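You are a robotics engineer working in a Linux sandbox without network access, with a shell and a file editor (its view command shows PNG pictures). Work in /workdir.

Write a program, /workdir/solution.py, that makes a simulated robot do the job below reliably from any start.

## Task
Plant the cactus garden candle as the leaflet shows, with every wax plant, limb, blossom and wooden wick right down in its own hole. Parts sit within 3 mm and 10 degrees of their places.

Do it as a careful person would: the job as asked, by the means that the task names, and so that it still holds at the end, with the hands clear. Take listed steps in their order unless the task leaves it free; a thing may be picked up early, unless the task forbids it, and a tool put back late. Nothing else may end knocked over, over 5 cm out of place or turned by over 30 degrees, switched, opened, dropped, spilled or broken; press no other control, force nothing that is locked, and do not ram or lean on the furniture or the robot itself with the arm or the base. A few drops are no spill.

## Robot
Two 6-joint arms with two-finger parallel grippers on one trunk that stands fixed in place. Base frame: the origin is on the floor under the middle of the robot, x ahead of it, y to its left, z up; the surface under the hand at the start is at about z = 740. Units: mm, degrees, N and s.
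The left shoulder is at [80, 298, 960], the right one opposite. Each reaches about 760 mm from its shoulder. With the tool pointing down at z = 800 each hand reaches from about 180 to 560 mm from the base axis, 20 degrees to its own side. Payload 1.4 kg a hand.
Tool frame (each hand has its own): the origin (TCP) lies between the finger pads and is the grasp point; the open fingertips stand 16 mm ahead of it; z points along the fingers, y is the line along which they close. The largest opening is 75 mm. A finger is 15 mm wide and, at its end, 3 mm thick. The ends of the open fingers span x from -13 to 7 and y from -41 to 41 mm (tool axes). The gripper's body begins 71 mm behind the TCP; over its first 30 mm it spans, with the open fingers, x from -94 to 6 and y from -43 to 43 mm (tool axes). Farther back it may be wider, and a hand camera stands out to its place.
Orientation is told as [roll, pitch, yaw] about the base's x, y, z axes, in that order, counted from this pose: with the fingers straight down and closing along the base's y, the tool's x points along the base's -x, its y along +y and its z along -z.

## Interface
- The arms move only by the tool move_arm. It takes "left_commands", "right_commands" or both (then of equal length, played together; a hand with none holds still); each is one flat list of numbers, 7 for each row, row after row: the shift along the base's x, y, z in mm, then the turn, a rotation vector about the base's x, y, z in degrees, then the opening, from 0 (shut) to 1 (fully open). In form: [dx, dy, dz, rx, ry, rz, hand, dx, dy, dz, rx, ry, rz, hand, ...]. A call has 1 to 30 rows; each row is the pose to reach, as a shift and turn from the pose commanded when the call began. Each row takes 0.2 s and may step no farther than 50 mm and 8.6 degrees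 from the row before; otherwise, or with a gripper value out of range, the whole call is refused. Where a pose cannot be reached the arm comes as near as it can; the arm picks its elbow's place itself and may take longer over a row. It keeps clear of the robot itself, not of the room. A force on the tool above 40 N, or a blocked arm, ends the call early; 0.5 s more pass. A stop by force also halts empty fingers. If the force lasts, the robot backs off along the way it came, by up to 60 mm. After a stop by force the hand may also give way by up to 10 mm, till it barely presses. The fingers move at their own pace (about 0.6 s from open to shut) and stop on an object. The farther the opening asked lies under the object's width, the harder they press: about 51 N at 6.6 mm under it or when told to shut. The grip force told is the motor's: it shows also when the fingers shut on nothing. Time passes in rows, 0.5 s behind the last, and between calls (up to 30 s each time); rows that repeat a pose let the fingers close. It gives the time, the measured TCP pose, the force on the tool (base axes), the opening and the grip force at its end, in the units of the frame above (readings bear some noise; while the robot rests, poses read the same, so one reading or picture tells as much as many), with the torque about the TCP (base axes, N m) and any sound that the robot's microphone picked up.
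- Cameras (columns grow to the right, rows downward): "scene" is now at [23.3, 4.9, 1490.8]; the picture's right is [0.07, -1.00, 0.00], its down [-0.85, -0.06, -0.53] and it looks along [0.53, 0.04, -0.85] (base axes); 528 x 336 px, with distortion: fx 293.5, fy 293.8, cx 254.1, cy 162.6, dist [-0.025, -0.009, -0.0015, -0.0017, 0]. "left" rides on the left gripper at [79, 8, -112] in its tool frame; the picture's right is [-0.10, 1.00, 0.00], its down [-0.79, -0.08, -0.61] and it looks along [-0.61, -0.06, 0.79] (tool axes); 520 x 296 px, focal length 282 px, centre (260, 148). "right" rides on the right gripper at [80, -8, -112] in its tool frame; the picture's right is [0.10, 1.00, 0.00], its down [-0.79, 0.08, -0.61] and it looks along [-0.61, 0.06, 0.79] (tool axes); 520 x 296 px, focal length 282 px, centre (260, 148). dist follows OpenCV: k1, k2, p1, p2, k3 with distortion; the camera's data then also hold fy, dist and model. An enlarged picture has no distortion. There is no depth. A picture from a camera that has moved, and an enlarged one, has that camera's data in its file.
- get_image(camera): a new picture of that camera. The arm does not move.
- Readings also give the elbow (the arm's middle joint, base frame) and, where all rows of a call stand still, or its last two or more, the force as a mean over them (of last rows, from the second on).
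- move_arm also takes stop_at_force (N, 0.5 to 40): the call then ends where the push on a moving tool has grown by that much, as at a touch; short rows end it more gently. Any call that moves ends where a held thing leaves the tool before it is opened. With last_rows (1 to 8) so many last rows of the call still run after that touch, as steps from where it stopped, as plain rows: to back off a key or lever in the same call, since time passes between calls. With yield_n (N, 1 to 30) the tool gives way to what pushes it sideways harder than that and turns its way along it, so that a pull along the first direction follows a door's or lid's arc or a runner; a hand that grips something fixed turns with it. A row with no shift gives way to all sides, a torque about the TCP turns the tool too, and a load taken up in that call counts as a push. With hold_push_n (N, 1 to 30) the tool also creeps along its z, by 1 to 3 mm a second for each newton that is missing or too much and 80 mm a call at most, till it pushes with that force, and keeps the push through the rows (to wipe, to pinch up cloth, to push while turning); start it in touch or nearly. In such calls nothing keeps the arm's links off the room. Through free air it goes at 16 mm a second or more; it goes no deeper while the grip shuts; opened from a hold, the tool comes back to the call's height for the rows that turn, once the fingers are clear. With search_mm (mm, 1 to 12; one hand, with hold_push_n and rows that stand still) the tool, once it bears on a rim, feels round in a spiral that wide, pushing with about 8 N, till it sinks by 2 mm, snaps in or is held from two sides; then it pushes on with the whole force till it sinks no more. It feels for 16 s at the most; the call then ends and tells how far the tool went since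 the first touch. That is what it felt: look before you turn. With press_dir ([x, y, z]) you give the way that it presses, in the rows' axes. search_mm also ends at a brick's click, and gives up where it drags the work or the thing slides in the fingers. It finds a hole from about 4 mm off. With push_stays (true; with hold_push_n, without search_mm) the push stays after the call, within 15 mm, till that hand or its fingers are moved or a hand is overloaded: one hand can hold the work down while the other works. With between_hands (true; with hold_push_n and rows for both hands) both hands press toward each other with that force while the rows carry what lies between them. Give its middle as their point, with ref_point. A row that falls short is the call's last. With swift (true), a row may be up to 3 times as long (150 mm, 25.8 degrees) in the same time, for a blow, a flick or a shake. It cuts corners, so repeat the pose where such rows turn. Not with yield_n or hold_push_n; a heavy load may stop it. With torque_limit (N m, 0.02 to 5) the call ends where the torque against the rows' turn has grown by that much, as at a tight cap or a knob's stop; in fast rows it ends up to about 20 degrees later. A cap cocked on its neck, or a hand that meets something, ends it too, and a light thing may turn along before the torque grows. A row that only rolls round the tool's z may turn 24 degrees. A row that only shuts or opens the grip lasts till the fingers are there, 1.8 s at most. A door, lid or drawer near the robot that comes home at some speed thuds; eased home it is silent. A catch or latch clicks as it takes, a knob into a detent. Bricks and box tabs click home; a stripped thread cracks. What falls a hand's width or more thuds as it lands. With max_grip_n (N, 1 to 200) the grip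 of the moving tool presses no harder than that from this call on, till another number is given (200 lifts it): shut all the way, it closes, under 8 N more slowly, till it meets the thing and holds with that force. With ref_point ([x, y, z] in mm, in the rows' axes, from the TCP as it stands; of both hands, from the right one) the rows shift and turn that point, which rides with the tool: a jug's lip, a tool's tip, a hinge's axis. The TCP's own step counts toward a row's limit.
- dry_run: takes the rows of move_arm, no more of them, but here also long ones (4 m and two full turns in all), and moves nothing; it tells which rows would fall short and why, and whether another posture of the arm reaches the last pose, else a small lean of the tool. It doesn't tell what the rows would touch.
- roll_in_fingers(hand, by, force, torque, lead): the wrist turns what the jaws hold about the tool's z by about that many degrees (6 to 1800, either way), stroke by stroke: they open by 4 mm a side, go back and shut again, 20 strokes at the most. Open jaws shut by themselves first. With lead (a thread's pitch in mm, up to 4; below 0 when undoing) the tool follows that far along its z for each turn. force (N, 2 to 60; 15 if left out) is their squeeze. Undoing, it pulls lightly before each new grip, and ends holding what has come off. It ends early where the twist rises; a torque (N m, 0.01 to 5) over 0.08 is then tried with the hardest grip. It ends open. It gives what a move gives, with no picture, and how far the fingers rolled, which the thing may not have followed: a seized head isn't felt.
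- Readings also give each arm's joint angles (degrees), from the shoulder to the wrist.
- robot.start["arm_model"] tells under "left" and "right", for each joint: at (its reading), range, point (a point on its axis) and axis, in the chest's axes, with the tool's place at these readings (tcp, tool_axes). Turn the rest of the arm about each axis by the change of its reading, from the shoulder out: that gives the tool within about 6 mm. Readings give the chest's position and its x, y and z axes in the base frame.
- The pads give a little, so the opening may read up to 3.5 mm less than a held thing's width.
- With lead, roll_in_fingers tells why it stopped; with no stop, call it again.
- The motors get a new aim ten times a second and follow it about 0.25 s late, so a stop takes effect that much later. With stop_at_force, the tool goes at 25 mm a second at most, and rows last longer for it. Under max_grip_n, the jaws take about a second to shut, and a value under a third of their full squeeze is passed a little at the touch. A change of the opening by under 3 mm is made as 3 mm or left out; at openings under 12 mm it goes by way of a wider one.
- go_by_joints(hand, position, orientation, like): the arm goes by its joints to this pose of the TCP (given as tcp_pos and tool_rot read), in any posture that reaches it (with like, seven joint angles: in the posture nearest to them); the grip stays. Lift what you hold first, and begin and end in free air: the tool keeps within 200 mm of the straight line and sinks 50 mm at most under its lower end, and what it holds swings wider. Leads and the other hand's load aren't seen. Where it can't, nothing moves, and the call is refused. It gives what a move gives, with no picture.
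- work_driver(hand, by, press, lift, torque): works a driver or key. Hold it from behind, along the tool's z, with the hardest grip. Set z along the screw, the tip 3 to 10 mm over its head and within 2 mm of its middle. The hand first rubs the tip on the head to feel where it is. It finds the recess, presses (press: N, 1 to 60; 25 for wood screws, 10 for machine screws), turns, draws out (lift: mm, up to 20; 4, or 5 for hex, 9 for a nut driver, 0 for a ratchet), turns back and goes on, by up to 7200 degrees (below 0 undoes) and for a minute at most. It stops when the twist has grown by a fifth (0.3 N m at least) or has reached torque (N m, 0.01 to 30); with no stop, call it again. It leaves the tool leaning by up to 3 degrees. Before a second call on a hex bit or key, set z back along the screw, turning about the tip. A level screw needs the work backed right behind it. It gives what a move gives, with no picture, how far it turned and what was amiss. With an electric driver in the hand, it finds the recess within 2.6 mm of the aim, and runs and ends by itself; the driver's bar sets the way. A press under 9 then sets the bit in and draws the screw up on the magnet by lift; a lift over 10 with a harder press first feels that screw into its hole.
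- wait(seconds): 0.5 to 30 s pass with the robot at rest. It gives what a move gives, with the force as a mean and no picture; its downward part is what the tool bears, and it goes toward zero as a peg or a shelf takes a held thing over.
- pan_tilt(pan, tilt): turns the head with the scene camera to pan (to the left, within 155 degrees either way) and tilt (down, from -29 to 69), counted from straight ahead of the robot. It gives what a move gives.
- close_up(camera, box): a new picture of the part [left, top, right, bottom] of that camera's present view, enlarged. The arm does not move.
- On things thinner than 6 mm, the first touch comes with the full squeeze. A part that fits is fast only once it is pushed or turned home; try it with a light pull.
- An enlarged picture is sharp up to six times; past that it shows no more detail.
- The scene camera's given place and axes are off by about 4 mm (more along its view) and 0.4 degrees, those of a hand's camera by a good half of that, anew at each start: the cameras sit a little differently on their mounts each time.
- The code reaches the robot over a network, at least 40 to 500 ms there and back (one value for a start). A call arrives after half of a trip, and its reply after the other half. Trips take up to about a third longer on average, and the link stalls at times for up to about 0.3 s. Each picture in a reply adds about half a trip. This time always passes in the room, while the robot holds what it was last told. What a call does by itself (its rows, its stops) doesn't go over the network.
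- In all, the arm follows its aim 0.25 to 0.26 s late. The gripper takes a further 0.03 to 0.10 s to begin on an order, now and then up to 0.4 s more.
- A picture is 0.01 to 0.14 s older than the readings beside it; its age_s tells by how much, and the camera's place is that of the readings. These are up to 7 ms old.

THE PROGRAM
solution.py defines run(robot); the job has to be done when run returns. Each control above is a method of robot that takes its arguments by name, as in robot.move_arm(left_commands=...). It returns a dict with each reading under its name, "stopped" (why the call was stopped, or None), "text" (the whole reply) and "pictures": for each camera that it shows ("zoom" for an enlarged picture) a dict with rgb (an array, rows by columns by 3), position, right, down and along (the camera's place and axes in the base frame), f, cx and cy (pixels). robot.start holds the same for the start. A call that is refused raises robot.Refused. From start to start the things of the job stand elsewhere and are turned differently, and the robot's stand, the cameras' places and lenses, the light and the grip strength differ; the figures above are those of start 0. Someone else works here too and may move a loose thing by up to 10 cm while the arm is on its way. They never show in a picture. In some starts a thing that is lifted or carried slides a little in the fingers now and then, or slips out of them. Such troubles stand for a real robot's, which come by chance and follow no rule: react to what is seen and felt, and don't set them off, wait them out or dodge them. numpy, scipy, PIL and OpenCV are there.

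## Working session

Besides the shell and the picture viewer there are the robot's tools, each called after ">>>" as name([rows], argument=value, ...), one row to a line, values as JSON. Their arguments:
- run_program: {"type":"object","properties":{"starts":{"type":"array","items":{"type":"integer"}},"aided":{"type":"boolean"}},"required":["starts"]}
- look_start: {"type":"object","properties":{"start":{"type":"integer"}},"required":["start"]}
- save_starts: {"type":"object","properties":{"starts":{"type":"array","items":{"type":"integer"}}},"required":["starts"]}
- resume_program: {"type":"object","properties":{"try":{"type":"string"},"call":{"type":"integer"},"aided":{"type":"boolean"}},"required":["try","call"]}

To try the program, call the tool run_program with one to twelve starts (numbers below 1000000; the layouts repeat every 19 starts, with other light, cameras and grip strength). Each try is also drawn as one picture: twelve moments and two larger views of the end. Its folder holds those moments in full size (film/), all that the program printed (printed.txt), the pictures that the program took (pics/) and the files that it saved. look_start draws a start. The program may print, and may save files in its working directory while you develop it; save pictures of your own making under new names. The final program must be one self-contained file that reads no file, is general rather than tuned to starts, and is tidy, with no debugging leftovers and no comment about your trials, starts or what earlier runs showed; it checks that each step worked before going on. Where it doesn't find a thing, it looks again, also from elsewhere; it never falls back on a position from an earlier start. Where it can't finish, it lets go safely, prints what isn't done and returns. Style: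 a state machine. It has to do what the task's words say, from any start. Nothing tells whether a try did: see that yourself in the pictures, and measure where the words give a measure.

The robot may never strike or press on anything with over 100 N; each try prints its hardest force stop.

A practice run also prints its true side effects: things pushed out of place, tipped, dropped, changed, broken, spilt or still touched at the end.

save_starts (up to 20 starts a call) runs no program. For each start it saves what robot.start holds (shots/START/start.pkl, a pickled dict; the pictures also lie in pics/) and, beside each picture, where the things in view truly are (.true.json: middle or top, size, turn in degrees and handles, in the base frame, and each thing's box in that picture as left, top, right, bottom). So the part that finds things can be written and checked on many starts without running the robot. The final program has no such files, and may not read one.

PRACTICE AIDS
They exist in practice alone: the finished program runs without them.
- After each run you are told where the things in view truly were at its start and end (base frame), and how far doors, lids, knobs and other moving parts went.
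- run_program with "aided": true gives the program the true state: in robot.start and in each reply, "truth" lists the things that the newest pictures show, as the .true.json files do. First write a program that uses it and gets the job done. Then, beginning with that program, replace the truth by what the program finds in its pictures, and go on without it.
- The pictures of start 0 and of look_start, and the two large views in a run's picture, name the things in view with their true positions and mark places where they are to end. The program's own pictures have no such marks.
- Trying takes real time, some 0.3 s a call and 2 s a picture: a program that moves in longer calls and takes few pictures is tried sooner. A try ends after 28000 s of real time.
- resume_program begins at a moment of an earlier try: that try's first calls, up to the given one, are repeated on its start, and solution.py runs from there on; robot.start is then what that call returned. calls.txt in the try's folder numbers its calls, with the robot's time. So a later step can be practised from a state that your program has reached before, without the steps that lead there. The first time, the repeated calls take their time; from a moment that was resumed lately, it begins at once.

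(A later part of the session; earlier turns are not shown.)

View /workdir/tmp/a.png

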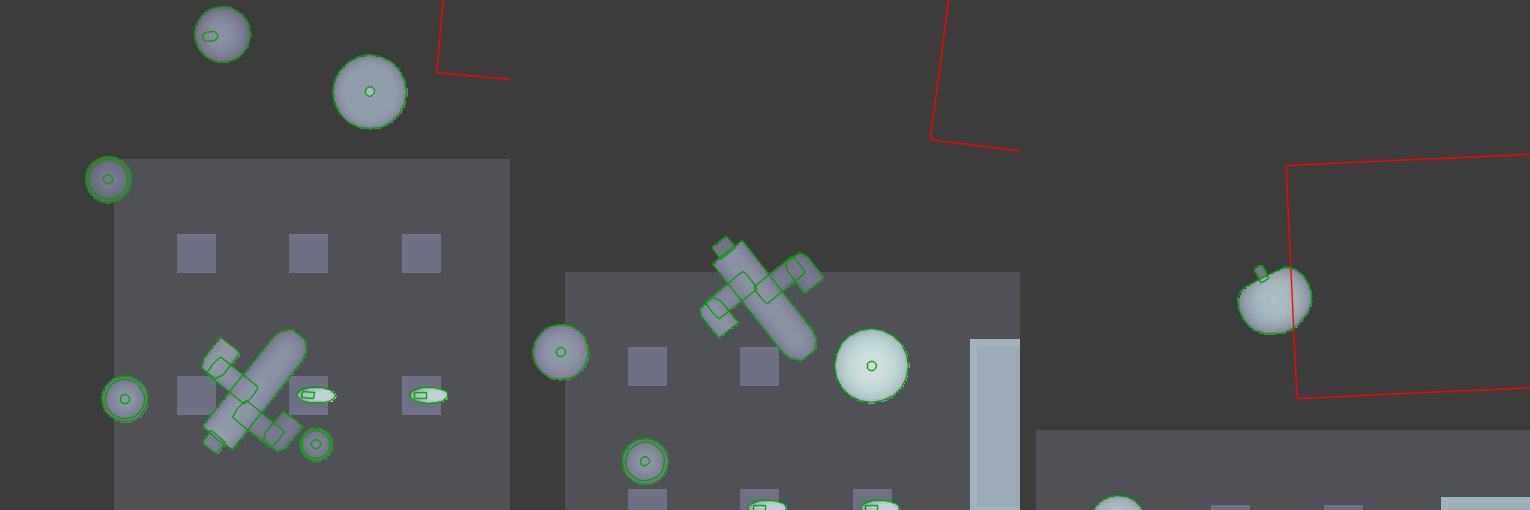

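```bash
cd /workdir; wc -l src/*.py; cat build.sh
```

```text
    11 src/00_head.py
   128 src/10_kin.py
    21 src/20_board.py
   102 src/25_shapes.py
    36 src/26_gripper.py
   142 src/28_terrain.py
   220 src/30_view.py
   333 src/35_fit.py
   304 src/50_robot.py
   289 src/60_room.py
    76 src/65_grasps.py
   180 src/70_plan.py
    32 src/75_goals.py
    45 src/dev1.py
    33 src/dev2.py
    51 src/dev3.py
     5 src/head.py
   119 src/kin.py
  2127 total
cd /workdir; cat src/[0-9]*.py "$@" > solution.py
```

```bash
cd /workdir; cat src/00_head.py src/10_kin.py src/20_board.py src/25_shapes.py
```

```text
from dataclasses import dataclass
from functools import cache, cached_property

import cv2
import numpy as np
from scipy import ndimage
from scipy.spatial import ConvexHull, cKDTree
from scipy.spatial.distance import cdist
from scipy.spatial.transform import Rotation


# ---------------------------------------------------------------- geometry
UP = np.array([0.0, 0, 1])
CROSS = np.vstack([np.eye(3), -np.eye(3)])


def rotation(v):
    return cv2.Rodrigues(np.asarray(v, float))[0]


def rotvec(R):
    return Rotation.from_matrix(R).as_rotvec()


def axis_turn(axis, degrees):
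    """Rotation matrices about axis 0, 1 or 2, one for each of the angles."""
    a = np.radians(np.asarray(degrees, float))
    R = np.zeros(a.shape + (3, 3))
    i, j = (axis + 1) % 3, (axis + 2) % 3
    R[..., axis, axis] = 1
    R[..., i, i] = R[..., j, j] = np.cos(a)
    R[..., j, i] = np.sin(a)
    R[..., i, j] = -np.sin(a)
    return R


def frame(R=np.eye(3), p=(0, 0, 0)):
    R, p = np.asarray(R, float), np.asarray(p, float)
    T = np.zeros(np.broadcast_shapes(R.shape[:-2], p.shape[:-1]) + (4, 4))
    T[..., :3, :3], T[..., :3, 3], T[..., 3, 3] = R, p, 1
    return T


def inverse(T):
    Rt = np.swapaxes(T[..., :3, :3], -1, -2)
    return frame(Rt, -(Rt @ T[..., :3, 3:])[..., 0])


def apply(T, X):
    X = np.asarray(X, float)
    if X.ndim == 1:
        return T[..., :3, :3] @ X + T[..., :3, 3]
    return X @ np.swapaxes(T[..., :3, :3], -1, -2) + T[..., None, :3, 3]


def shifted(T, d):
    T = T.copy()
    T[..., :3, 3] += d
    return T


def twist(x):
    """Frames of small shifts x[..., :3] in mm and turns x[..., 3:] in degrees."""
    if x.ndim == 1:
        return frame(rotation(np.radians(x[3:])), x[:3])
    return frame(Rotation.from_rotvec(x[:, 3:], degrees=True).as_matrix(), x[:, :3])


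def unit(v):
    return v / np.linalg.norm(v, axis=-1, keepdims=True)


def apart(A, B):
    """Distance in mm and angle in degrees between two frames."""
    return (np.linalg.norm(A[:3, 3] - B[:3, 3]),
            np.degrees(np.linalg.norm(rotvec(A[:3, :3].T @ B[:3, :3]))))


def blend(A, B, t):
    R = rotation(t * rotvec(B[:3, :3] @ A[:3, :3].T)) @ A[:3, :3]
    return frame(R, A[:3, 3] + t * (B[:3, 3] - A[:3, 3]))


def tool_turn(heading, lean, roll=0.0):
    """Tool axes with the fingers leaning from straight down toward a heading."""
    return axis_turn(2, heading) @ axis_turn(1, -np.asarray(lean, float)) @ DOWN @ axis_turn(2, roll)


# -------------------------------------------------------------- kinematics
DOWN = np.diag([-1.0, 1.0, -1.0])
SIDE = {"left": 1, "right": -1}
OTHER = {"left": "right", "right": "left"}
UPPER_ARM, FOREARM, FOREARM_BEND, WRIST_LINK = 264.0, 252.24, 13.76, 74.0
WRIST_TO_TCP = np.array([44.03, 0.0, 166.3])
FLANGE = np.array([[0.0, 0, 1], [0, 1, 0], [-1, 0, 0]])
LOW = np.array([-120.0, -88, 17, -88, -88, -118])
HIGH = np.array([120.0, 118, 175, 88, 88, 118])


def links(hand, q):
    """Frames of the upper arm, forearm, wrist and tool for joints (heading, shoulder, elbow, pitch, yaw, roll)."""
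    q = np.asarray(q, float)
    Rz = axis_turn(2, q[..., 0])
    fore = q[..., 1] + q[..., 2] - 90
    Ru, Rf, Rw = (Rz @ axis_turn(1, angle) for angle in (q[..., 1], fore - FOREARM_BEND, fore + q[..., 3]))
    shoulder = np.array([60.0, 300.0 * SIDE[hand], 960.0]) + 20 * Rz[..., 0]
    elbow = shoulder + UPPER_ARM * Ru[..., 2]
    wrist = elbow + FOREARM * Rf[..., 0]
    R = Rw @ axis_turn(2, q[..., 4]) @ axis_turn(0, q[..., 5]) @ FLANGE
    tcp = wrist + WRIST_LINK * Rw[..., 0] + R @ WRIST_TO_TCP
    return frame(Ru, shoulder), frame(Rf, elbow), frame(Rw, wrist), frame(R, tcp)


def forward(hand, q):
    return links(hand, q)[-1]


def backward(hand, T):
    """Joints for tool frames, and the degrees that they keep from their ends."""
    R = T[..., :3, :3]
    c = T[..., :3, 3] - R @ WRIST_TO_TCP - np.array([60.0, 300.0 * SIDE[hand], 960.0])
    heading = np.degrees(np.arctan2(c[..., 1], c[..., 0]))
    M = axis_turn(2, -heading) @ R @ FLANGE.T
    yaw = np.degrees(np.arcsin(np.clip(M[..., 1, 0], -1, 1)))
    pitch = np.arctan2(-M[..., 2, 0], M[..., 0, 0])
    roll = np.degrees(np.arctan2(-M[..., 1, 2], M[..., 1, 1]))
    r = np.hypot(c[..., 0], c[..., 1]) - 20 - WRIST_LINK * np.cos(pitch)
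    z = c[..., 2] + WRIST_LINK * np.sin(pitch)
    cos = (r * r + z * z - UPPER_ARM ** 2 - FOREARM ** 2) / (2 * UPPER_ARM * FOREARM)
    bend = np.arccos(np.clip(cos, -1, 1))
    shoulder = np.degrees(np.arctan2(r, z) - np.arctan2(FOREARM * np.sin(bend), UPPER_ARM + FOREARM * np.cos(bend)))
    elbow = np.degrees(bend) + FOREARM_BEND
    q = np.stack([heading, shoulder, elbow, np.degrees(pitch) - shoulder - elbow + 90, yaw, roll], -1)
    return q, np.minimum(q - LOW, HIGH - q).min(-1) - 100 * np.maximum(cos - 1, 0)


def read_pose(reply, hand):
    R = Rotation.from_euler("xyz", reply[hand + "_tool_rot"], degrees=True).as_matrix()
    return frame(R @ DOWN, reply[hand + "_tcp_pos"])


# --------------------------------------------------------------- the board
# Places are told in the board's frame: x and y from the middle of the trough,
# x toward the leaflet, and z from the floor.
TABLE, BOARD, STAND_TOP, WAX, RIM = 740.0, 749.0, 763.0, 783.0, 785.0
CHAMFER = 0.8
ROUND, WIDE_SLOT, SHORT_SLOT, THIN_SLOT = (5.6, 5.6), (5.0, 12.0), (4.0, 8.0), (2.6, 12.6)
TROUGH_HOLES = {
    "large barrel": (26, 98, ROUND), "trunk": (30, 5, WIDE_SLOT), "large pad": (30, -94, WIDE_SLOT),
    "left wick": (2, 55, THIN_SLOT), "right wick": (2, -48, THIN_SLOT),
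    "purple rosette": (-34, 112, ROUND), "green rosette": (-34, 68, ROUND), "small barrel": (-32, 20, ROUND),
    "red rosette": (-34, -28, ROUND), "blue rosette": (-34, -71, ROUND), "white rosette": (-34, -114, ROUND)}
STANDS = np.array([(x, side * y, STAND_TOP) for x in (40, -55, -150) for y in (200, 275, 350) for side in (1, -1)])
SLOTTED_STANDS = {(40, 275): (WIDE_SLOT, 0), (40, -200): (WIDE_SLOT, 0), (-55, 200): (SHORT_SLOT, -90),
                  (-55, 275): (SHORT_SLOT, -90), (-150, -275): (THIN_SLOT, -90), (-150, -350): (THIN_SLOT, -90)}
ROUND_STANDS = np.array([stand for stand in STANDS if tuple(stand[:2]) not in SLOTTED_STANDS])
MARKS = np.vstack([[(x, y, WAX) for x, y, _ in TROUGH_HOLES.values()], ROUND_STANDS])
MARK_SIZES = np.array([size for _, _, size in TROUGH_HOLES.values()] + [ROUND] * len(ROUND_STANDS))
HOLES = ([((x, y, WAX), size, -90) for x, y, size in TROUGH_HOLES.values()]
         + [(stand, *SLOTTED_STANDS.get(tuple(stand[:2]), (ROUND, 0))) for stand in STANDS])


# --------------------------------------------------------------- the parts
# A part's frame has its origin on the top of its peg and z along its axis.
class Solid:
    """A convex body. Each corner may tell how far the true outline strays from it."""

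    def __init__(self, points):
        points = np.asarray(points, float)
        hull = ConvexHull(points[:, :3])
        self.corners = points[hull.vertices, :3]
        self.stray = points[hull.vertices, 3] if points.shape[1] > 3 else np.zeros(len(hull.vertices))
        self.faces = points[hull.simplices, :3]
        self.planes = np.unique(hull.equations.round(4), axis=0)


def ring(z, rx, stray=0.2, ry=None, x=0.0):
    a = np.arange(20) * np.pi / 10
    return np.c_[x + rx * np.cos(a), (ry or rx) * np.sin(a), np.full(20, z), np.full(20, stray)]


def turned(*profile, x=0.0):
    """A round body from rows of height, radius and, if it is ragged, stray."""
    return Solid(np.vstack([ring(*row, x=x) for row in profile]))


def block(xs, ys, zs, stray=0.15):
    return Solid([(x, y, z, stray) for x in xs for y in ys for z in zs])


def round_peg(stray=0.12):
    return turned((1, 3, stray), (-8, 3, stray), (-9, 2, stray))


def flat_peg(width, thickness):
    return Solid([(sx * (width / 2 - cut), sy * (thickness / 2 - cut), z, 0.15)
                  for sx in (-1, 1) for sy in (-1, 1) for z, cut in ((1, 0), (-8, 0), (-9, 1))])


def branch(x, z):
    across = np.vstack([ring(end, 7.3, 0.4) for end in (0, x)])[:, [2, 1, 0, 3]] + [0, 0, z - 17, 0]
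    return [Solid(across), turned((z - 23, 6, 0.6), (z - 18, 8.5, 0.4), (z, 8.5, 0.3), x=x)]


def rosette(*head, stray=0.2):
    return [round_peg(stray), turned((0, 10.5, stray), (1.5, 13, stray), (3.5, 13, stray)),
            turned(*[(z, radius, 1) for z, radius in head])]


LEAVES = (4.5, 13.7), (7.5, 15.6), (12, 13.3), (17.5, 4.5)
SOLIDS = {
    "large barrel": [round_peg(), turned(*[(z, radius, 0.5) for z, radius in (
        (0, 17), (4, 21.7), (10, 24.4), (17, 24.7), (23, 23.6), (28, 21.3), (33, 16.3), (38, 5.5))])],
    "small barrel": [round_peg(), turned(*[(z, radius, 0.5) for z, radius in (
        (0, 12.8), (3, 16.4), (8, 18.3), (14, 18.6), (21, 16.2), (25, 11.5), (28, 5.5))])],
    "trunk": [flat_peg(12, 5), turned((0, 12.7, 0.4), (76, 12.7, 0.4), (82, 10.8, 0.4), (87, 6.5, 0.4)),
              *branch(-32, 41), *branch(32, 53)],
    "large pad": [flat_peg(12, 5), Solid(np.vstack(
        [ring(z, rx, 0.6, ry) for z, rx, ry in ((0, 10, 5), (8, 16.5, 6.3), (18, 21.5, 7), (33, 24, 7))]
        + [ring(z, 6.8, 0.3, x=x) for z in (43, 52.6) for x in (-16, 16)]))],
    "small pad": [flat_peg(8, 4), Solid(np.vstack(
        [ring(z, rx, 0.3, ry, x) for z, rx, ry, x in ((0, 6, 3.6, 0), (7, 9.4, 4.6, 2), (16, 12.2, 5.2, 5.1),
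                                                     (26, 10.6, 4.8, 7.8), (32.4, 4.4, 2.8, 9.8))]))],
    "wick": [block((-6, 6), (-1, 1), (-11, 23), 0.4)],
    "arm": [round_peg(), turned((0, 8.4, 0.3), (21, 8.5, 0.3), (27, 7.1, 0.3), (31, 3.8, 0.3))],
    "blossom": [round_peg(), turned((0, 7), (1.3, 9.3), (2.5, 9.3)),
                turned((3, 11, 0.8), (6, 10.5, 0.8), (11, 5.7, 0.8), (13, 2, 0.8))],
    "leafy rosette": rosette(*LEAVES),
    "pale rosette": rosette(*LEAVES, stray=3),
    "plump rosette": rosette((3, 14), (6, 15.4), (12, 11.4), (18, 4)),
    "rose": rosette((5, 13), (10, 15.4), (15, 11.9), (18, 5)),
}
# The radii of the smooth undersides of parts that are rough above.
SOLES = {"large barrel": 14, "small barrel": 10, "blossom": 8} | {kind: 11.5 for kind in SOLIDS if "rose" in kind}
# The heights and radii of balls that come close to the ribbed parts.
BALLS = {"large barrel": (15.5, 23.5), "small barrel": (11.5, 17.7)}
MIDDLES = {kind: np.array([0, 0, max(solid.corners[:, 2].max() for solid in solids) / 2 - 3]) for kind, solids in SOLIDS.items()}
# In how many turns about its axis a part looks the same; a round one counts 36.
SYMMETRY = {kind: 36 for kind in SOLIDS} | {"trunk": 1, "small pad": 1, "large pad": 2, "wick": 2}
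SPINS = {count: frame(axis_turn(2, np.arange(count) * 360 / count)) for count in (1, 2, 36)}
SIZES = {kind: np.linalg.norm(np.ptp(np.vstack([solid.corners for solid in solids]), axis=0)) for kind, solids in SOLIDS.items()}
PEGS = {kind: ROUND for kind in SOLIDS} | {"trunk": WIDE_SLOT, "large pad": WIDE_SLOT, "small pad": SHORT_SLOT, "wick": THIN_SLOT}
# The poses in which a part can sit in the trough or in a stand.
SEATS = {kind: np.array([frame(axis_turn(2, yaw + turn), at) for at, size, yaw in HOLES if size == PEGS[kind]
                         for turn in ((0, 180) if SYMMETRY[kind] == 1 else (0,))]) for kind in SOLIDS}


def attitudes(spins):
    """Turns of a part in steps of about 30 degrees, with so many degrees of spin about its axis."""
    return [axis_turn(2, heading) @ axis_turn(1, tilt) @ axis_turn(2, spin)
            for tilt, headings in ((0, 1), (30, 8), (50, 12), (90, 16), (135, 10), (180, 1))
            for heading in np.arange(headings) * 360 / headings for spin in range(0, spins, 30)]


ATTITUDES = {1: attitudes(360), 2: attitudes(180), 36: attitudes(1)}


def unlike(kind, A, B):
    """Degrees between two turns of a part, as far as they can be told apart."""
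    traces = np.einsum("ij,nji->n", A.T @ B, SPINS[SYMMETRY[kind]][:, :3, :3])
    cos = A[:, 2] @ B[:, 2] if SYMMETRY[kind] > 2 else (traces.max() - 1) / 2
    return np.degrees(np.arccos(np.clip(cos, -1, 1)))
```

```bash
cd /workdir; cat src/26_gripper.py src/28_terrain.py src/30_view.py
```

```text
# ------------------------------------------------------ the robot's outline
# A body is a list of solids with their frames.
def loft(*sections):
    """A solid through rectangles, each given as z, its two x and its two y."""
    return Solid([(x, y, z, 0.15) for z, xs, ys in sections for x in xs for y in ys])


def finger(side):
    """The pieces of one finger in the tool's frame, with the gripper shut."""
    rows = [(16, (-4, 5.5), (0, 2)), (14, (-6.5, 6.7), (0, 2.4)), (-10, (-28, 6.7), (0.6, 6.8)),
            (-35, (-52, 6.7), (2.5, 15)), (-58, (-92, 6.7), (4, 26)), (-71, (-92, 6.7), (4, 26))]
    rows = [(z, xs, side * np.array(ys)) for z, xs, ys in rows]
    return [loft(*rows[:3]), loft(*rows[2:4]), loft(*rows[3:])]


def housing(side):
    """The gripper's case, its motor, and the camera on its stalk."""
    camera = frame(axis_turn(1, -37.6) @ axis_turn(2, 6 * side), [79.5, 8 * side, -112])
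    stalk = (8 * side - 6, 8 * side + 6)
    return [block((-94, 6), (-43, 43), (-101, -71)), loft((-100, (-80, -8), (-36, 36)), (-205, (-80, -8), (-36, 36))),
            Solid(apply(camera, block((-12, 12), (-12, 12), (-23, 1)).corners)), block((-10, 85), stalk, (-130, -105))]


FINGERS = {side: finger(side) for side in (1, -1)}
HOUSING = {hand: housing(side) for hand, side in SIDE.items()}
LINKS = [block((-45, 45), (-42, 42), (-50, 305)),
         loft((-38, (-45, 275), (-35, 35)), (35, (-55, 275), (-35, 35)), (80, (-30, 70), (-40, 40))),
         block((-30, 108), (-34, 34), (-34, 86))]
SHOULDER = block((-58, 58), (-58, 58), (-80, 45))


def gripper(hand, tool, opening):
    return ([(solid, tool @ frame(p=[0, side * opening / 2, 0])) for side in FINGERS for solid in FINGERS[side]]
            + [(solid, tool) for solid in HOUSING[hand]])


# ------------------------------------------------------ heights and spacing
GRID_CORNER, GRID_SHAPE = np.array([-330, -660]), (660, 1320)
WALLS = 628.0
MARGINS = 1.5 ** np.arange(10)
TIERS = 4
FIXTURES = ([block((-222.5, 102.5), (-405, 405), (TABLE, BOARD))]
            + [block((x - 13, x + 13), (y - 13, y + 13), (BOARD, STAND_TOP)) for x, y, _ in STANDS]
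            + [block((-57.5, 57.5), (-135, 135), (BOARD, WAX))]
            + [block((s * 53, s * 57.5), (-135, 135), (BOARD, RIM)) for s in (1, -1)]
            + [block((-57.5, 57.5), (s * 130.5, s * 135), (BOARD, RIM)) for s in (1, -1)])


def cells(X):
    i, j = (np.clip((X[..., k] - GRID_CORNER[k]).astype(np.int32), 0, GRID_SHAPE[k] - 1) for k in (0, 1))
    return i * GRID_SHAPE[1] + j


def raise_ground(heights, body):
    """A copy of a map of millimetres over the table, with the top of a body added."""
    heights = heights.copy()
    for solid, pose in body:
        corners = apply(pose, solid.corners)[:, :2] - GRID_CORNER
        low, high = (np.clip(v, 0, GRID_SHAPE).astype(int) for v in (corners.min(0) - 1, corners.max(0) + 2))
        window = np.s_[low[0]:high[0], low[1]:high[1]]
        planes = solid.planes @ inverse(pose)
        upward = planes[:, 2] >= 0
        xy = np.moveaxis(np.mgrid[window], 0, -1) + GRID_CORNER + 0.5
        z = (0.2 - xy @ planes[:, :2].T - planes[:, 3]) / (planes[:, 2] + np.where(upward, 1e-4, -1e-4))
        top, bottom = z[..., upward].min(-1), z[..., ~upward].max(-1)
        heights[window] = np.maximum(heights[window], np.clip(np.where(top >= bottom, top - TABLE, 0), 0, 255).round())
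    return heights


GROUND = raise_ground(np.zeros(GRID_SHAPE, np.uint8), [(solid, np.eye(4)) for solid in FIXTURES])


def ground_at(X, heights=GROUND):
    return TABLE + heights.ravel()[cells(X)]


def gaps(X, solid, pose):
    """About how far the points lie outside a solid."""
    planes = (solid.planes @ inverse(pose)).astype(np.float32)
    return (planes[:, :3] @ X.reshape(-1, 3).T.astype(np.float32) + planes[:, 3:]).max(0).reshape(X.shape[:-1])


def hidden(X, eye, heights=GROUND, body=()):
    """Which points the ground or a body hides from an eye."""
    ray = np.asarray(eye) - X
    way = X[..., None, :] + unit(ray)[..., None, :] * np.arange(2, 110, 3.0)[:, None]
    found = (way[..., 2] < ground_at(way, heights) - 0.5).any(-1)
    for solid, pose in body:
        planes = solid.planes @ inverse(pose)
        slope = ray @ planes[:, :3].T + 1e-9
        share = -(X @ planes[:, :3].T + planes[:, 3]) / slope
        found |= np.where(slope < 0, share, 0).max(-1).clip(0) < np.where(slope > 0, share, 1).min(-1).clip(None, 1)
    return found


class Cloud:
    """Points on the skin of some solids, each with the number of the margin that it needs at the least."""

    def __init__(self, solids, spacing, margin):
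        shares = np.array([(a, b, 12 - a - b) for a in range(13) for b in range(13 - a)]) / 12
        X = np.vstack([solid.corners for solid in solids] + [(shares @ solid.faces).reshape(-1, 3) for solid in solids])
        tree, covered, kept = cKDTree(X), np.zeros(len(X), bool), []
        for k, radius in enumerate(spacing(X) + np.zeros(len(X))):
            if not covered[k]:
                kept.append(k)
                covered[tree.query_ball_point(X[k], radius)] = True
        self.points = X[kept]
        self.needs = np.rint(np.log(margin(self.points) + np.zeros(len(kept))) / np.log(MARGINS[1])).astype(int).clip(0, 6)


def from_tips(X):
    return np.hypot(np.maximum(np.abs(X[:, 0]) - 6, 0), 16 - X[:, 2])


def gripper_cloud(solids):
    return Cloud(solids, lambda X: 2.9 + 0.15 * from_tips(X), lambda X: 0.8 + 0.04 * from_tips(X))


FINGER_CLOUDS = {side: gripper_cloud(solids) for side, solids in FINGERS.items()}
HOUSING_CLOUDS = {hand: gripper_cloud(solids) for hand, solids in HOUSING.items()}
LINK_CLOUDS = [Cloud([solid], lambda X: 45, lambda X: 8) for solid in LINKS]
PART_CLOUDS = {kind: Cloud(solids, lambda X: 5, lambda X: 1.5) for kind, solids in SOLIDS.items()}


def gripper_points(hand, opening):
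    """Points of the gripper in the tool's frame for one or more openings, and the margins that they need."""
    clouds = FINGER_CLOUDS | {0: HOUSING_CLOUDS[hand]}
    points = [cloud.points + np.multiply.outer(opening, [[0, side / 2, 0]]) for side, cloud in clouds.items()]
    return np.concatenate(points, axis=-2), np.concatenate([cloud.needs for cloud in clouds.values()])


def room_from(X, needs, body):
    """For each set of points, how many tiers of margin it keeps from a body: 0 is too near."""
    least, margins = np.full(len(X), np.inf), np.broadcast_to(MARGINS[needs], X.shape[:2])
    middle = X[:, ::8].mean(1)
    reach = np.linalg.norm(X[:1] - middle[:1, None], axis=-1).max(initial=0) + 60
    for solid, pose in body:
        near = (least >= 1) & (gaps(middle, solid, pose) < reach)
        if near.any():
            least[near] = np.minimum(least[near], (gaps(X[near], solid, pose) / margins[near]).min(1))
    return np.searchsorted(MARGINS[:TIERS], least, side="right")


def room_from_gripper(X, needs, hand, openings):
    """Tiers of margin for sets of points in a tool's frame, each with its own opening of that gripper."""
    folded = X.copy()
    folded[..., 1] = np.abs(X[..., 1]) - openings[:, None] / 2
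    return np.minimum(room_from(folded, needs, [(solid, np.eye(4)) for solid in FINGERS[1]]),
                      room_from(X, needs, [(solid, np.eye(4)) for solid in HOUSING[hand]]))


class Terrain:
    """What a hand has to keep clear of: a map of heights, the walls, and one more body."""

    def __init__(self, heights, body):
        self.heights, self.body, self.levels = heights, body, []
        grown, done = heights, 0
        for margin in MARGINS:
            more = int(round(margin)) - done
            offsets = np.arange(-more, more + 1)
            grown, done = cv2.dilate(grown, (np.hypot(offsets, offsets[:, None]) < more + 0.5).astype(np.uint8)), done + more
            self.levels.append(grown.ravel())
        self.levels = np.concatenate(self.levels)

    def room(self, X, needs):
        """For each set of points, how many tiers of margin it keeps: 0 is too near."""
        needs = np.broadcast_to(needs, X.shape[:2])
        tiers, index = np.zeros(len(X), int), cells(X) + needs.astype(np.int32) * self.heights.size
        alive = np.flatnonzero((np.abs(X[..., 1]) < WALLS).all(1))
        for tier in range(TIERS):
            floor = self.levels[index[alive] + tier * self.heights.size] + (TABLE + MARGINS[needs[alive] + tier])
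            alive = alive[(X[alive, :, 2] >= floor).all(1)]
            tiers[alive] += 1
        clear = tiers > 0
        tiers[clear] = np.minimum(tiers[clear], room_from(X[clear], needs[clear], self.body))
        return tiers


# ----------------------------------------------------------------- pictures
# Each colour runs from its chroma in plain light to that in light thrown back by wood and wax.
COLOURS = {"blue": (-0.35 + 0.32j, -0.17 + 0.1j), "purple": (0.38 + 0.62j, 0.6 + 0.45j),
           "pink": (0.72 + 0.4j, 0.95 + 0.3j), "red": (1.0 + 0.03j, 1.4 - 0.1j), "brown": (0.55 - 0.46j, 0.75 - 0.62j),
           "orange": (0.62 - 1.0j, 0.95 - 1.3j), "yellow": (0.16 - 1.1j, 0.4 - 1.7j),
           "lime": (-0.13 - 0.82j, 0.03 - 1.15j), "green": (-0.72 - 0.58j, -0.3 - 0.75j),
           "teal": (-0.72 - 0.05j, -0.45 - 0.25j), "plain": (0j, 0.33 - 0.47j)}
BOARD_CHROMA = 0.08 - 0.11j


def off_colour(chroma, colour):
    a, b = COLOURS[colour]
    along = (chroma - a) / (b - a)
    return abs(b - a) * np.abs(along - np.clip(along.real, 0, 1))


def alike(a, b):
    """Whether two colours may be taken for each other."""
    return a == b or {a, b} in ({"green", "lime"}, {"green", "teal"}, {"lime", "yellow"}, {"pink", "red"},
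                                {"pink", "purple"}, {"orange", "brown"}, {"teal", "blue"})


def colour_cast(views):
    """The cast of a camera, from how it shows the board."""
    X = np.array([(x, y, BOARD) for x in range(-200, -70, 10) for y in range(-390, 400, 10)])
    chroma = np.concatenate([view.chroma[tuple(view.project(X[view.shows(X, 2)]).astype(int).T[::-1])] + view.cast
                             for view in views]) - BOARD_CHROMA
    chroma = chroma[np.abs(chroma) < 0.16]
    return complex(np.median(chroma.real), np.median(chroma.imag)) if len(chroma) > 50 else 0j


def given_pose(picture):
    u, _, vt = np.linalg.svd(np.array([picture["right"], picture["down"], picture["along"]]).T)
    return frame(u @ vt, picture["position"])


class View:
    """A picture with the place of its camera."""

    def __init__(self, picture, pose, cast=0j):
        self.rgb, self.f, self.cast = np.asarray(picture["rgb"]), picture["f"], cast
        self.centre = np.array([picture["cx"], picture["cy"]], float)
        self.size = np.array(self.rgb.shape[1::-1])
        self.given, self.pose, self.slack = given_pose(picture), pose, 1.0

    @cached_property
    def chroma(self):
        """Colour apart from brightness: red over green as the real part, blue over green as the imaginary one."""
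        logs = np.log(cv2.GaussianBlur(self.rgb.astype(np.float32), (0, 0), 0.8) + 4)
        return (logs[..., 0] - logs[..., 1] + 1j * (logs[..., 2] - logs[..., 1]) - self.cast).astype(np.complex64)

    @cached_property
    def nearest(self):
        """How far each pixel's chroma lies from the nearest colour of a part."""
        return np.min([off_colour(self.chroma, colour) for colour in COLOURS if colour != "plain"], axis=0)

    @cached_property
    def plain(self):
        return off_colour(self.chroma, "plain")

    @property
    def eye(self):
        return self.pose[:3, 3]

    def project(self, X, pose=None):
        Y = apply(inverse(self.pose if pose is None else pose), X)
        return self.centre + self.f * Y[..., :2] / np.maximum(Y[..., 2:], 1)

    def rays(self, uv):
        d = (np.asarray(uv, float) - self.centre) / self.f
        return unit(np.concatenate([d, np.ones_like(d[..., :1])], -1)) @ self.pose[:3, :3].T

    def ground(self, uv, z):
        d = self.rays(uv)
        return self.eye + d * (z - self.eye[2]) / d[..., 2:]

    def scale(self, X):
        """Pixels to the millimetre at these places."""
        return self.f / np.maximum((X - self.eye) @ self.pose[:3, 2], 1)

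    def shows(self, X, border=0):
        uv = self.project(X)
        return ((uv > border) & (uv < self.size - border)).all(-1) & (self.scale(X) < self.f / 30)


def dark_spots(rgb, size):
    """Column, row and area of the dark spots up to that size on even ground."""
    grey = cv2.GaussianBlur(rgb[..., :2].mean(2).astype(np.float32), (0, 0), 0.6)
    ground = cv2.morphologyEx(grey, cv2.MORPH_CLOSE, np.ones((size, size)))
    dark = 1 - grey / (ground + 1)
    labels, _ = ndimage.label((dark > 0.22) & (ground > 50))
    spots = []
    for label, (rows, cols) in enumerate(ndimage.find_objects(labels), 1):
        window = np.s_[max(rows.start - 3, 0):rows.stop + 3, max(cols.start - 3, 0):cols.stop + 3]
        spot = (labels[window] == label).astype(np.uint8)
        extent = (rows.stop - rows.start, cols.stop - cols.start)
        if spot.shape != (extent[0] + 6, extent[1] + 6) or max(extent) > 2.5 * size or spot.sum() < 4:
            continue
        near = cv2.dilate(spot, np.ones((3, 3))) > 0
        ring = grey[window][(cv2.dilate(spot, np.ones((5, 5))) > 0) & ~near]
        peak = dark[window][near].max()
        if peak > 0.3 and ring.min() > 0.72 * np.median(ring):
            weight = np.clip(dark[window] / peak - 0.3, 0, 0.4) * near / 0.4
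            row, col = ndimage.center_of_mass(weight)
            spots.append((cols.start - 2.5 + col, rows.start - 2.5 + row, weight.sum()))
    return np.array(spots).reshape(-1, 3)


def dark_mouths(view, holes, sizes):
    """Middles and areas in pixels of the dark parts of chamfered holes, and the sine of the view's slope."""
    sight = unit(holes - view.eye)
    sine = np.maximum(-sight[:, 2], 0.05)
    away = unit(sight * [1, 1, 0])
    hidden = CHAMFER * np.maximum(np.sqrt(1 - sine ** 2) / sine - 1, 0)
    share = np.maximum(1 - hidden * (np.abs(away[:, :2]) / sizes).max(1), 0.01)
    area = sizes.prod(1) * np.where(sizes[:, 0] == sizes[:, 1], np.pi / 4, 1) * share * sine
    slant = sight @ view.pose[:3, 2]
    return holes + away * hidden[:, None] / 2 - [0, 0, CHAMFER], area * view.scale(holes) ** 2 / np.maximum(slant, 0.3), sine


def find_trough(points):
    """The board's frame from dark spots that were laid out at the height of the wax."""
    spots, holes = points @ [1, 1j, 0], MARKS[:len(TROUGH_HOLES)] @ [1, 1j, 0]
    tree, best = cKDTree(points[:, :2]), (0, None)
    for a, b in ((5, 10), (0, 2), (6, 9)):
        factors = (spots[:, None] - spots) / (holes[a] - holes[b])
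        for i, j in np.argwhere(np.abs(np.abs(factors) - 1) < 0.05):
            laid = (np.append(holes, 0) - holes[a]) * factors[i, j] + spots[i]
            misses = tree.query(np.c_[laid.real, laid.imag][:-1])[0]
            score = np.maximum(1 - (misses / 4) ** 2, 0).sum()
            if score > best[0]:
                best = score, frame(axis_turn(2, np.angle(factors[i, j], deg=True)), [laid[-1].real, laid[-1].imag, 0])
    return best[1] if best[0] > 7 else None


class Calibration:
    """Learns a camera's errors from the holes of the trough and the stands.

    model(reading, x) gives the camera's frames for rows x of errors. These have
    a lasting part of about `spread`, and a part of about `play` that differs
    from picture to picture.
    """

    def __init__(self, model, spread, play):
        self.model, self.spread, self.play = model, np.array(spread, float), np.array(play, float)
        self.prior = np.zeros(len(spread))
        self.errors, self.doubt = self.prior.copy(), np.diag(self.spread ** 2)
        self.sightings = []

    def linearise(self, reading, view, X):
        steps = np.vstack([np.zeros(len(self.errors)), 0.01 * np.eye(len(self.errors))])
        uv = view.project(X, self.model(reading, self.errors + steps))
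        return uv[0], np.moveaxis(uv[1:] - uv[0], 0, -1) / 0.01

    def match(self, reading, view, free):
        """Pairs the free holes with dark spots, by the largest set of pairs that agree."""
        X, areas, sine = dark_mouths(view, MARKS, MARK_SIZES)
        seen = free & view.shows(X, -25) & (sine > 0.22) & (areas > 3)
        if not seen.any():
            return X[:0], X[:0, :2]
        X, areas = X[seen], areas[seen]
        spots = dark_spots(view.rgb, int(np.clip(9 * view.scale(X).max(), 11, 61)) | 1)
        uv, J = self.linearise(reading, view, X)
        fits = (spots[:, 2] > 0.5 * areas[:, None]) & (spots[:, 2] < 1.5 * areas[:, None] + 12)
        noise = (0.4 + 0.5 * np.sqrt(self.doubt[0, 0])) ** 2 * np.eye(2)

        def misfits(x, doubt):
            S = np.linalg.inv(J @ doubt @ J.transpose(0, 2, 1) + noise)
            miss = spots[:, :2] - (uv + J @ x)[:, None]
            return miss, S, np.where(fits, np.einsum("nmi,nij,nmj->nm", miss, S, miss), np.inf)

        def grow(i, j):
            x, doubt, pairs, cost = 0 * self.errors, self.doubt + np.diag(self.play ** 2), {}, 0
            while True:
                miss, S, misfit = misfits(x, doubt)
                if pairs:
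                    misfit[list(pairs)] = misfit[:, list(pairs.values())] = np.inf
                    i, j = np.unravel_index(misfit.argmin(), misfit.shape)
                if misfit[i, j] > 14:
                    return len(pairs) - cost / 20, pairs
                gain = doubt @ J[i].T @ S[i]
                x, doubt, cost = x + gain @ miss[i, j], doubt - gain @ J[i] @ doubt, cost + misfit[i, j]
                pairs[i] = j

        first = misfits(0 * self.errors, self.doubt + np.diag(self.play ** 2))[2]
        seeds = sorted(map(tuple, np.argwhere(first < 14)), key=lambda pair: first[pair])
        best, tried = (0, {}), set()
        for seed in seeds[:40]:
            if seed not in tried:
                grown = grow(*seed)
                tried |= set(grown[1].items())
                best = max(best, grown, key=lambda found: found[0])
        return X[list(best[1])], spots[list(best[1].values()), :2]

    def weigh(self, reading, view, X, seen):
        """Slopes and misses of one picture, and the weights that allow for its play."""
        uv, J = self.linearise(reading, view, X)
        J, miss = J.reshape(-1, len(self.errors)), (seen - uv).ravel()
        noise = np.repeat(0.15 ** 2 + (0.08 * view.scale(X)) ** 2, 2)
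        play = J * self.play ** 2 @ J.T
        left = noise * np.linalg.solve(play + J @ self.doubt @ J.T + np.diag(noise), miss)
        return J, miss, np.linalg.inv(play + np.diag(noise + left ** 2))

    def learn(self, reading, view, free):
        """Takes in a picture; gives the errors at that picture and the number of holes found."""
        X, seen = self.match(reading, view, free)
        if len(X) < (2 if len(self.sightings) > 4 else 7):
            return self.errors, 0
        if len(X) > 3:
            self.sightings = self.sightings[:12] + self.sightings[12:][-24:] + [(reading, view, X, seen)]
            for _ in range(4 if len(self.sightings) < 8 else 1):
                H, g = np.diag(self.spread ** -2.0), (self.prior - self.errors) / self.spread ** 2
                for J, miss, W in [self.weigh(*sighting) for sighting in self.sightings]:
                    H, g = H + J.T @ W @ J, g + J.T @ W @ miss
                self.doubt = np.linalg.inv(H)
                self.errors = self.errors + self.doubt @ g
        J, miss, W = self.weigh(reading, view, X, seen)
        return self.errors + self.play ** 2 * (J.T @ W @ miss), len(X)
```

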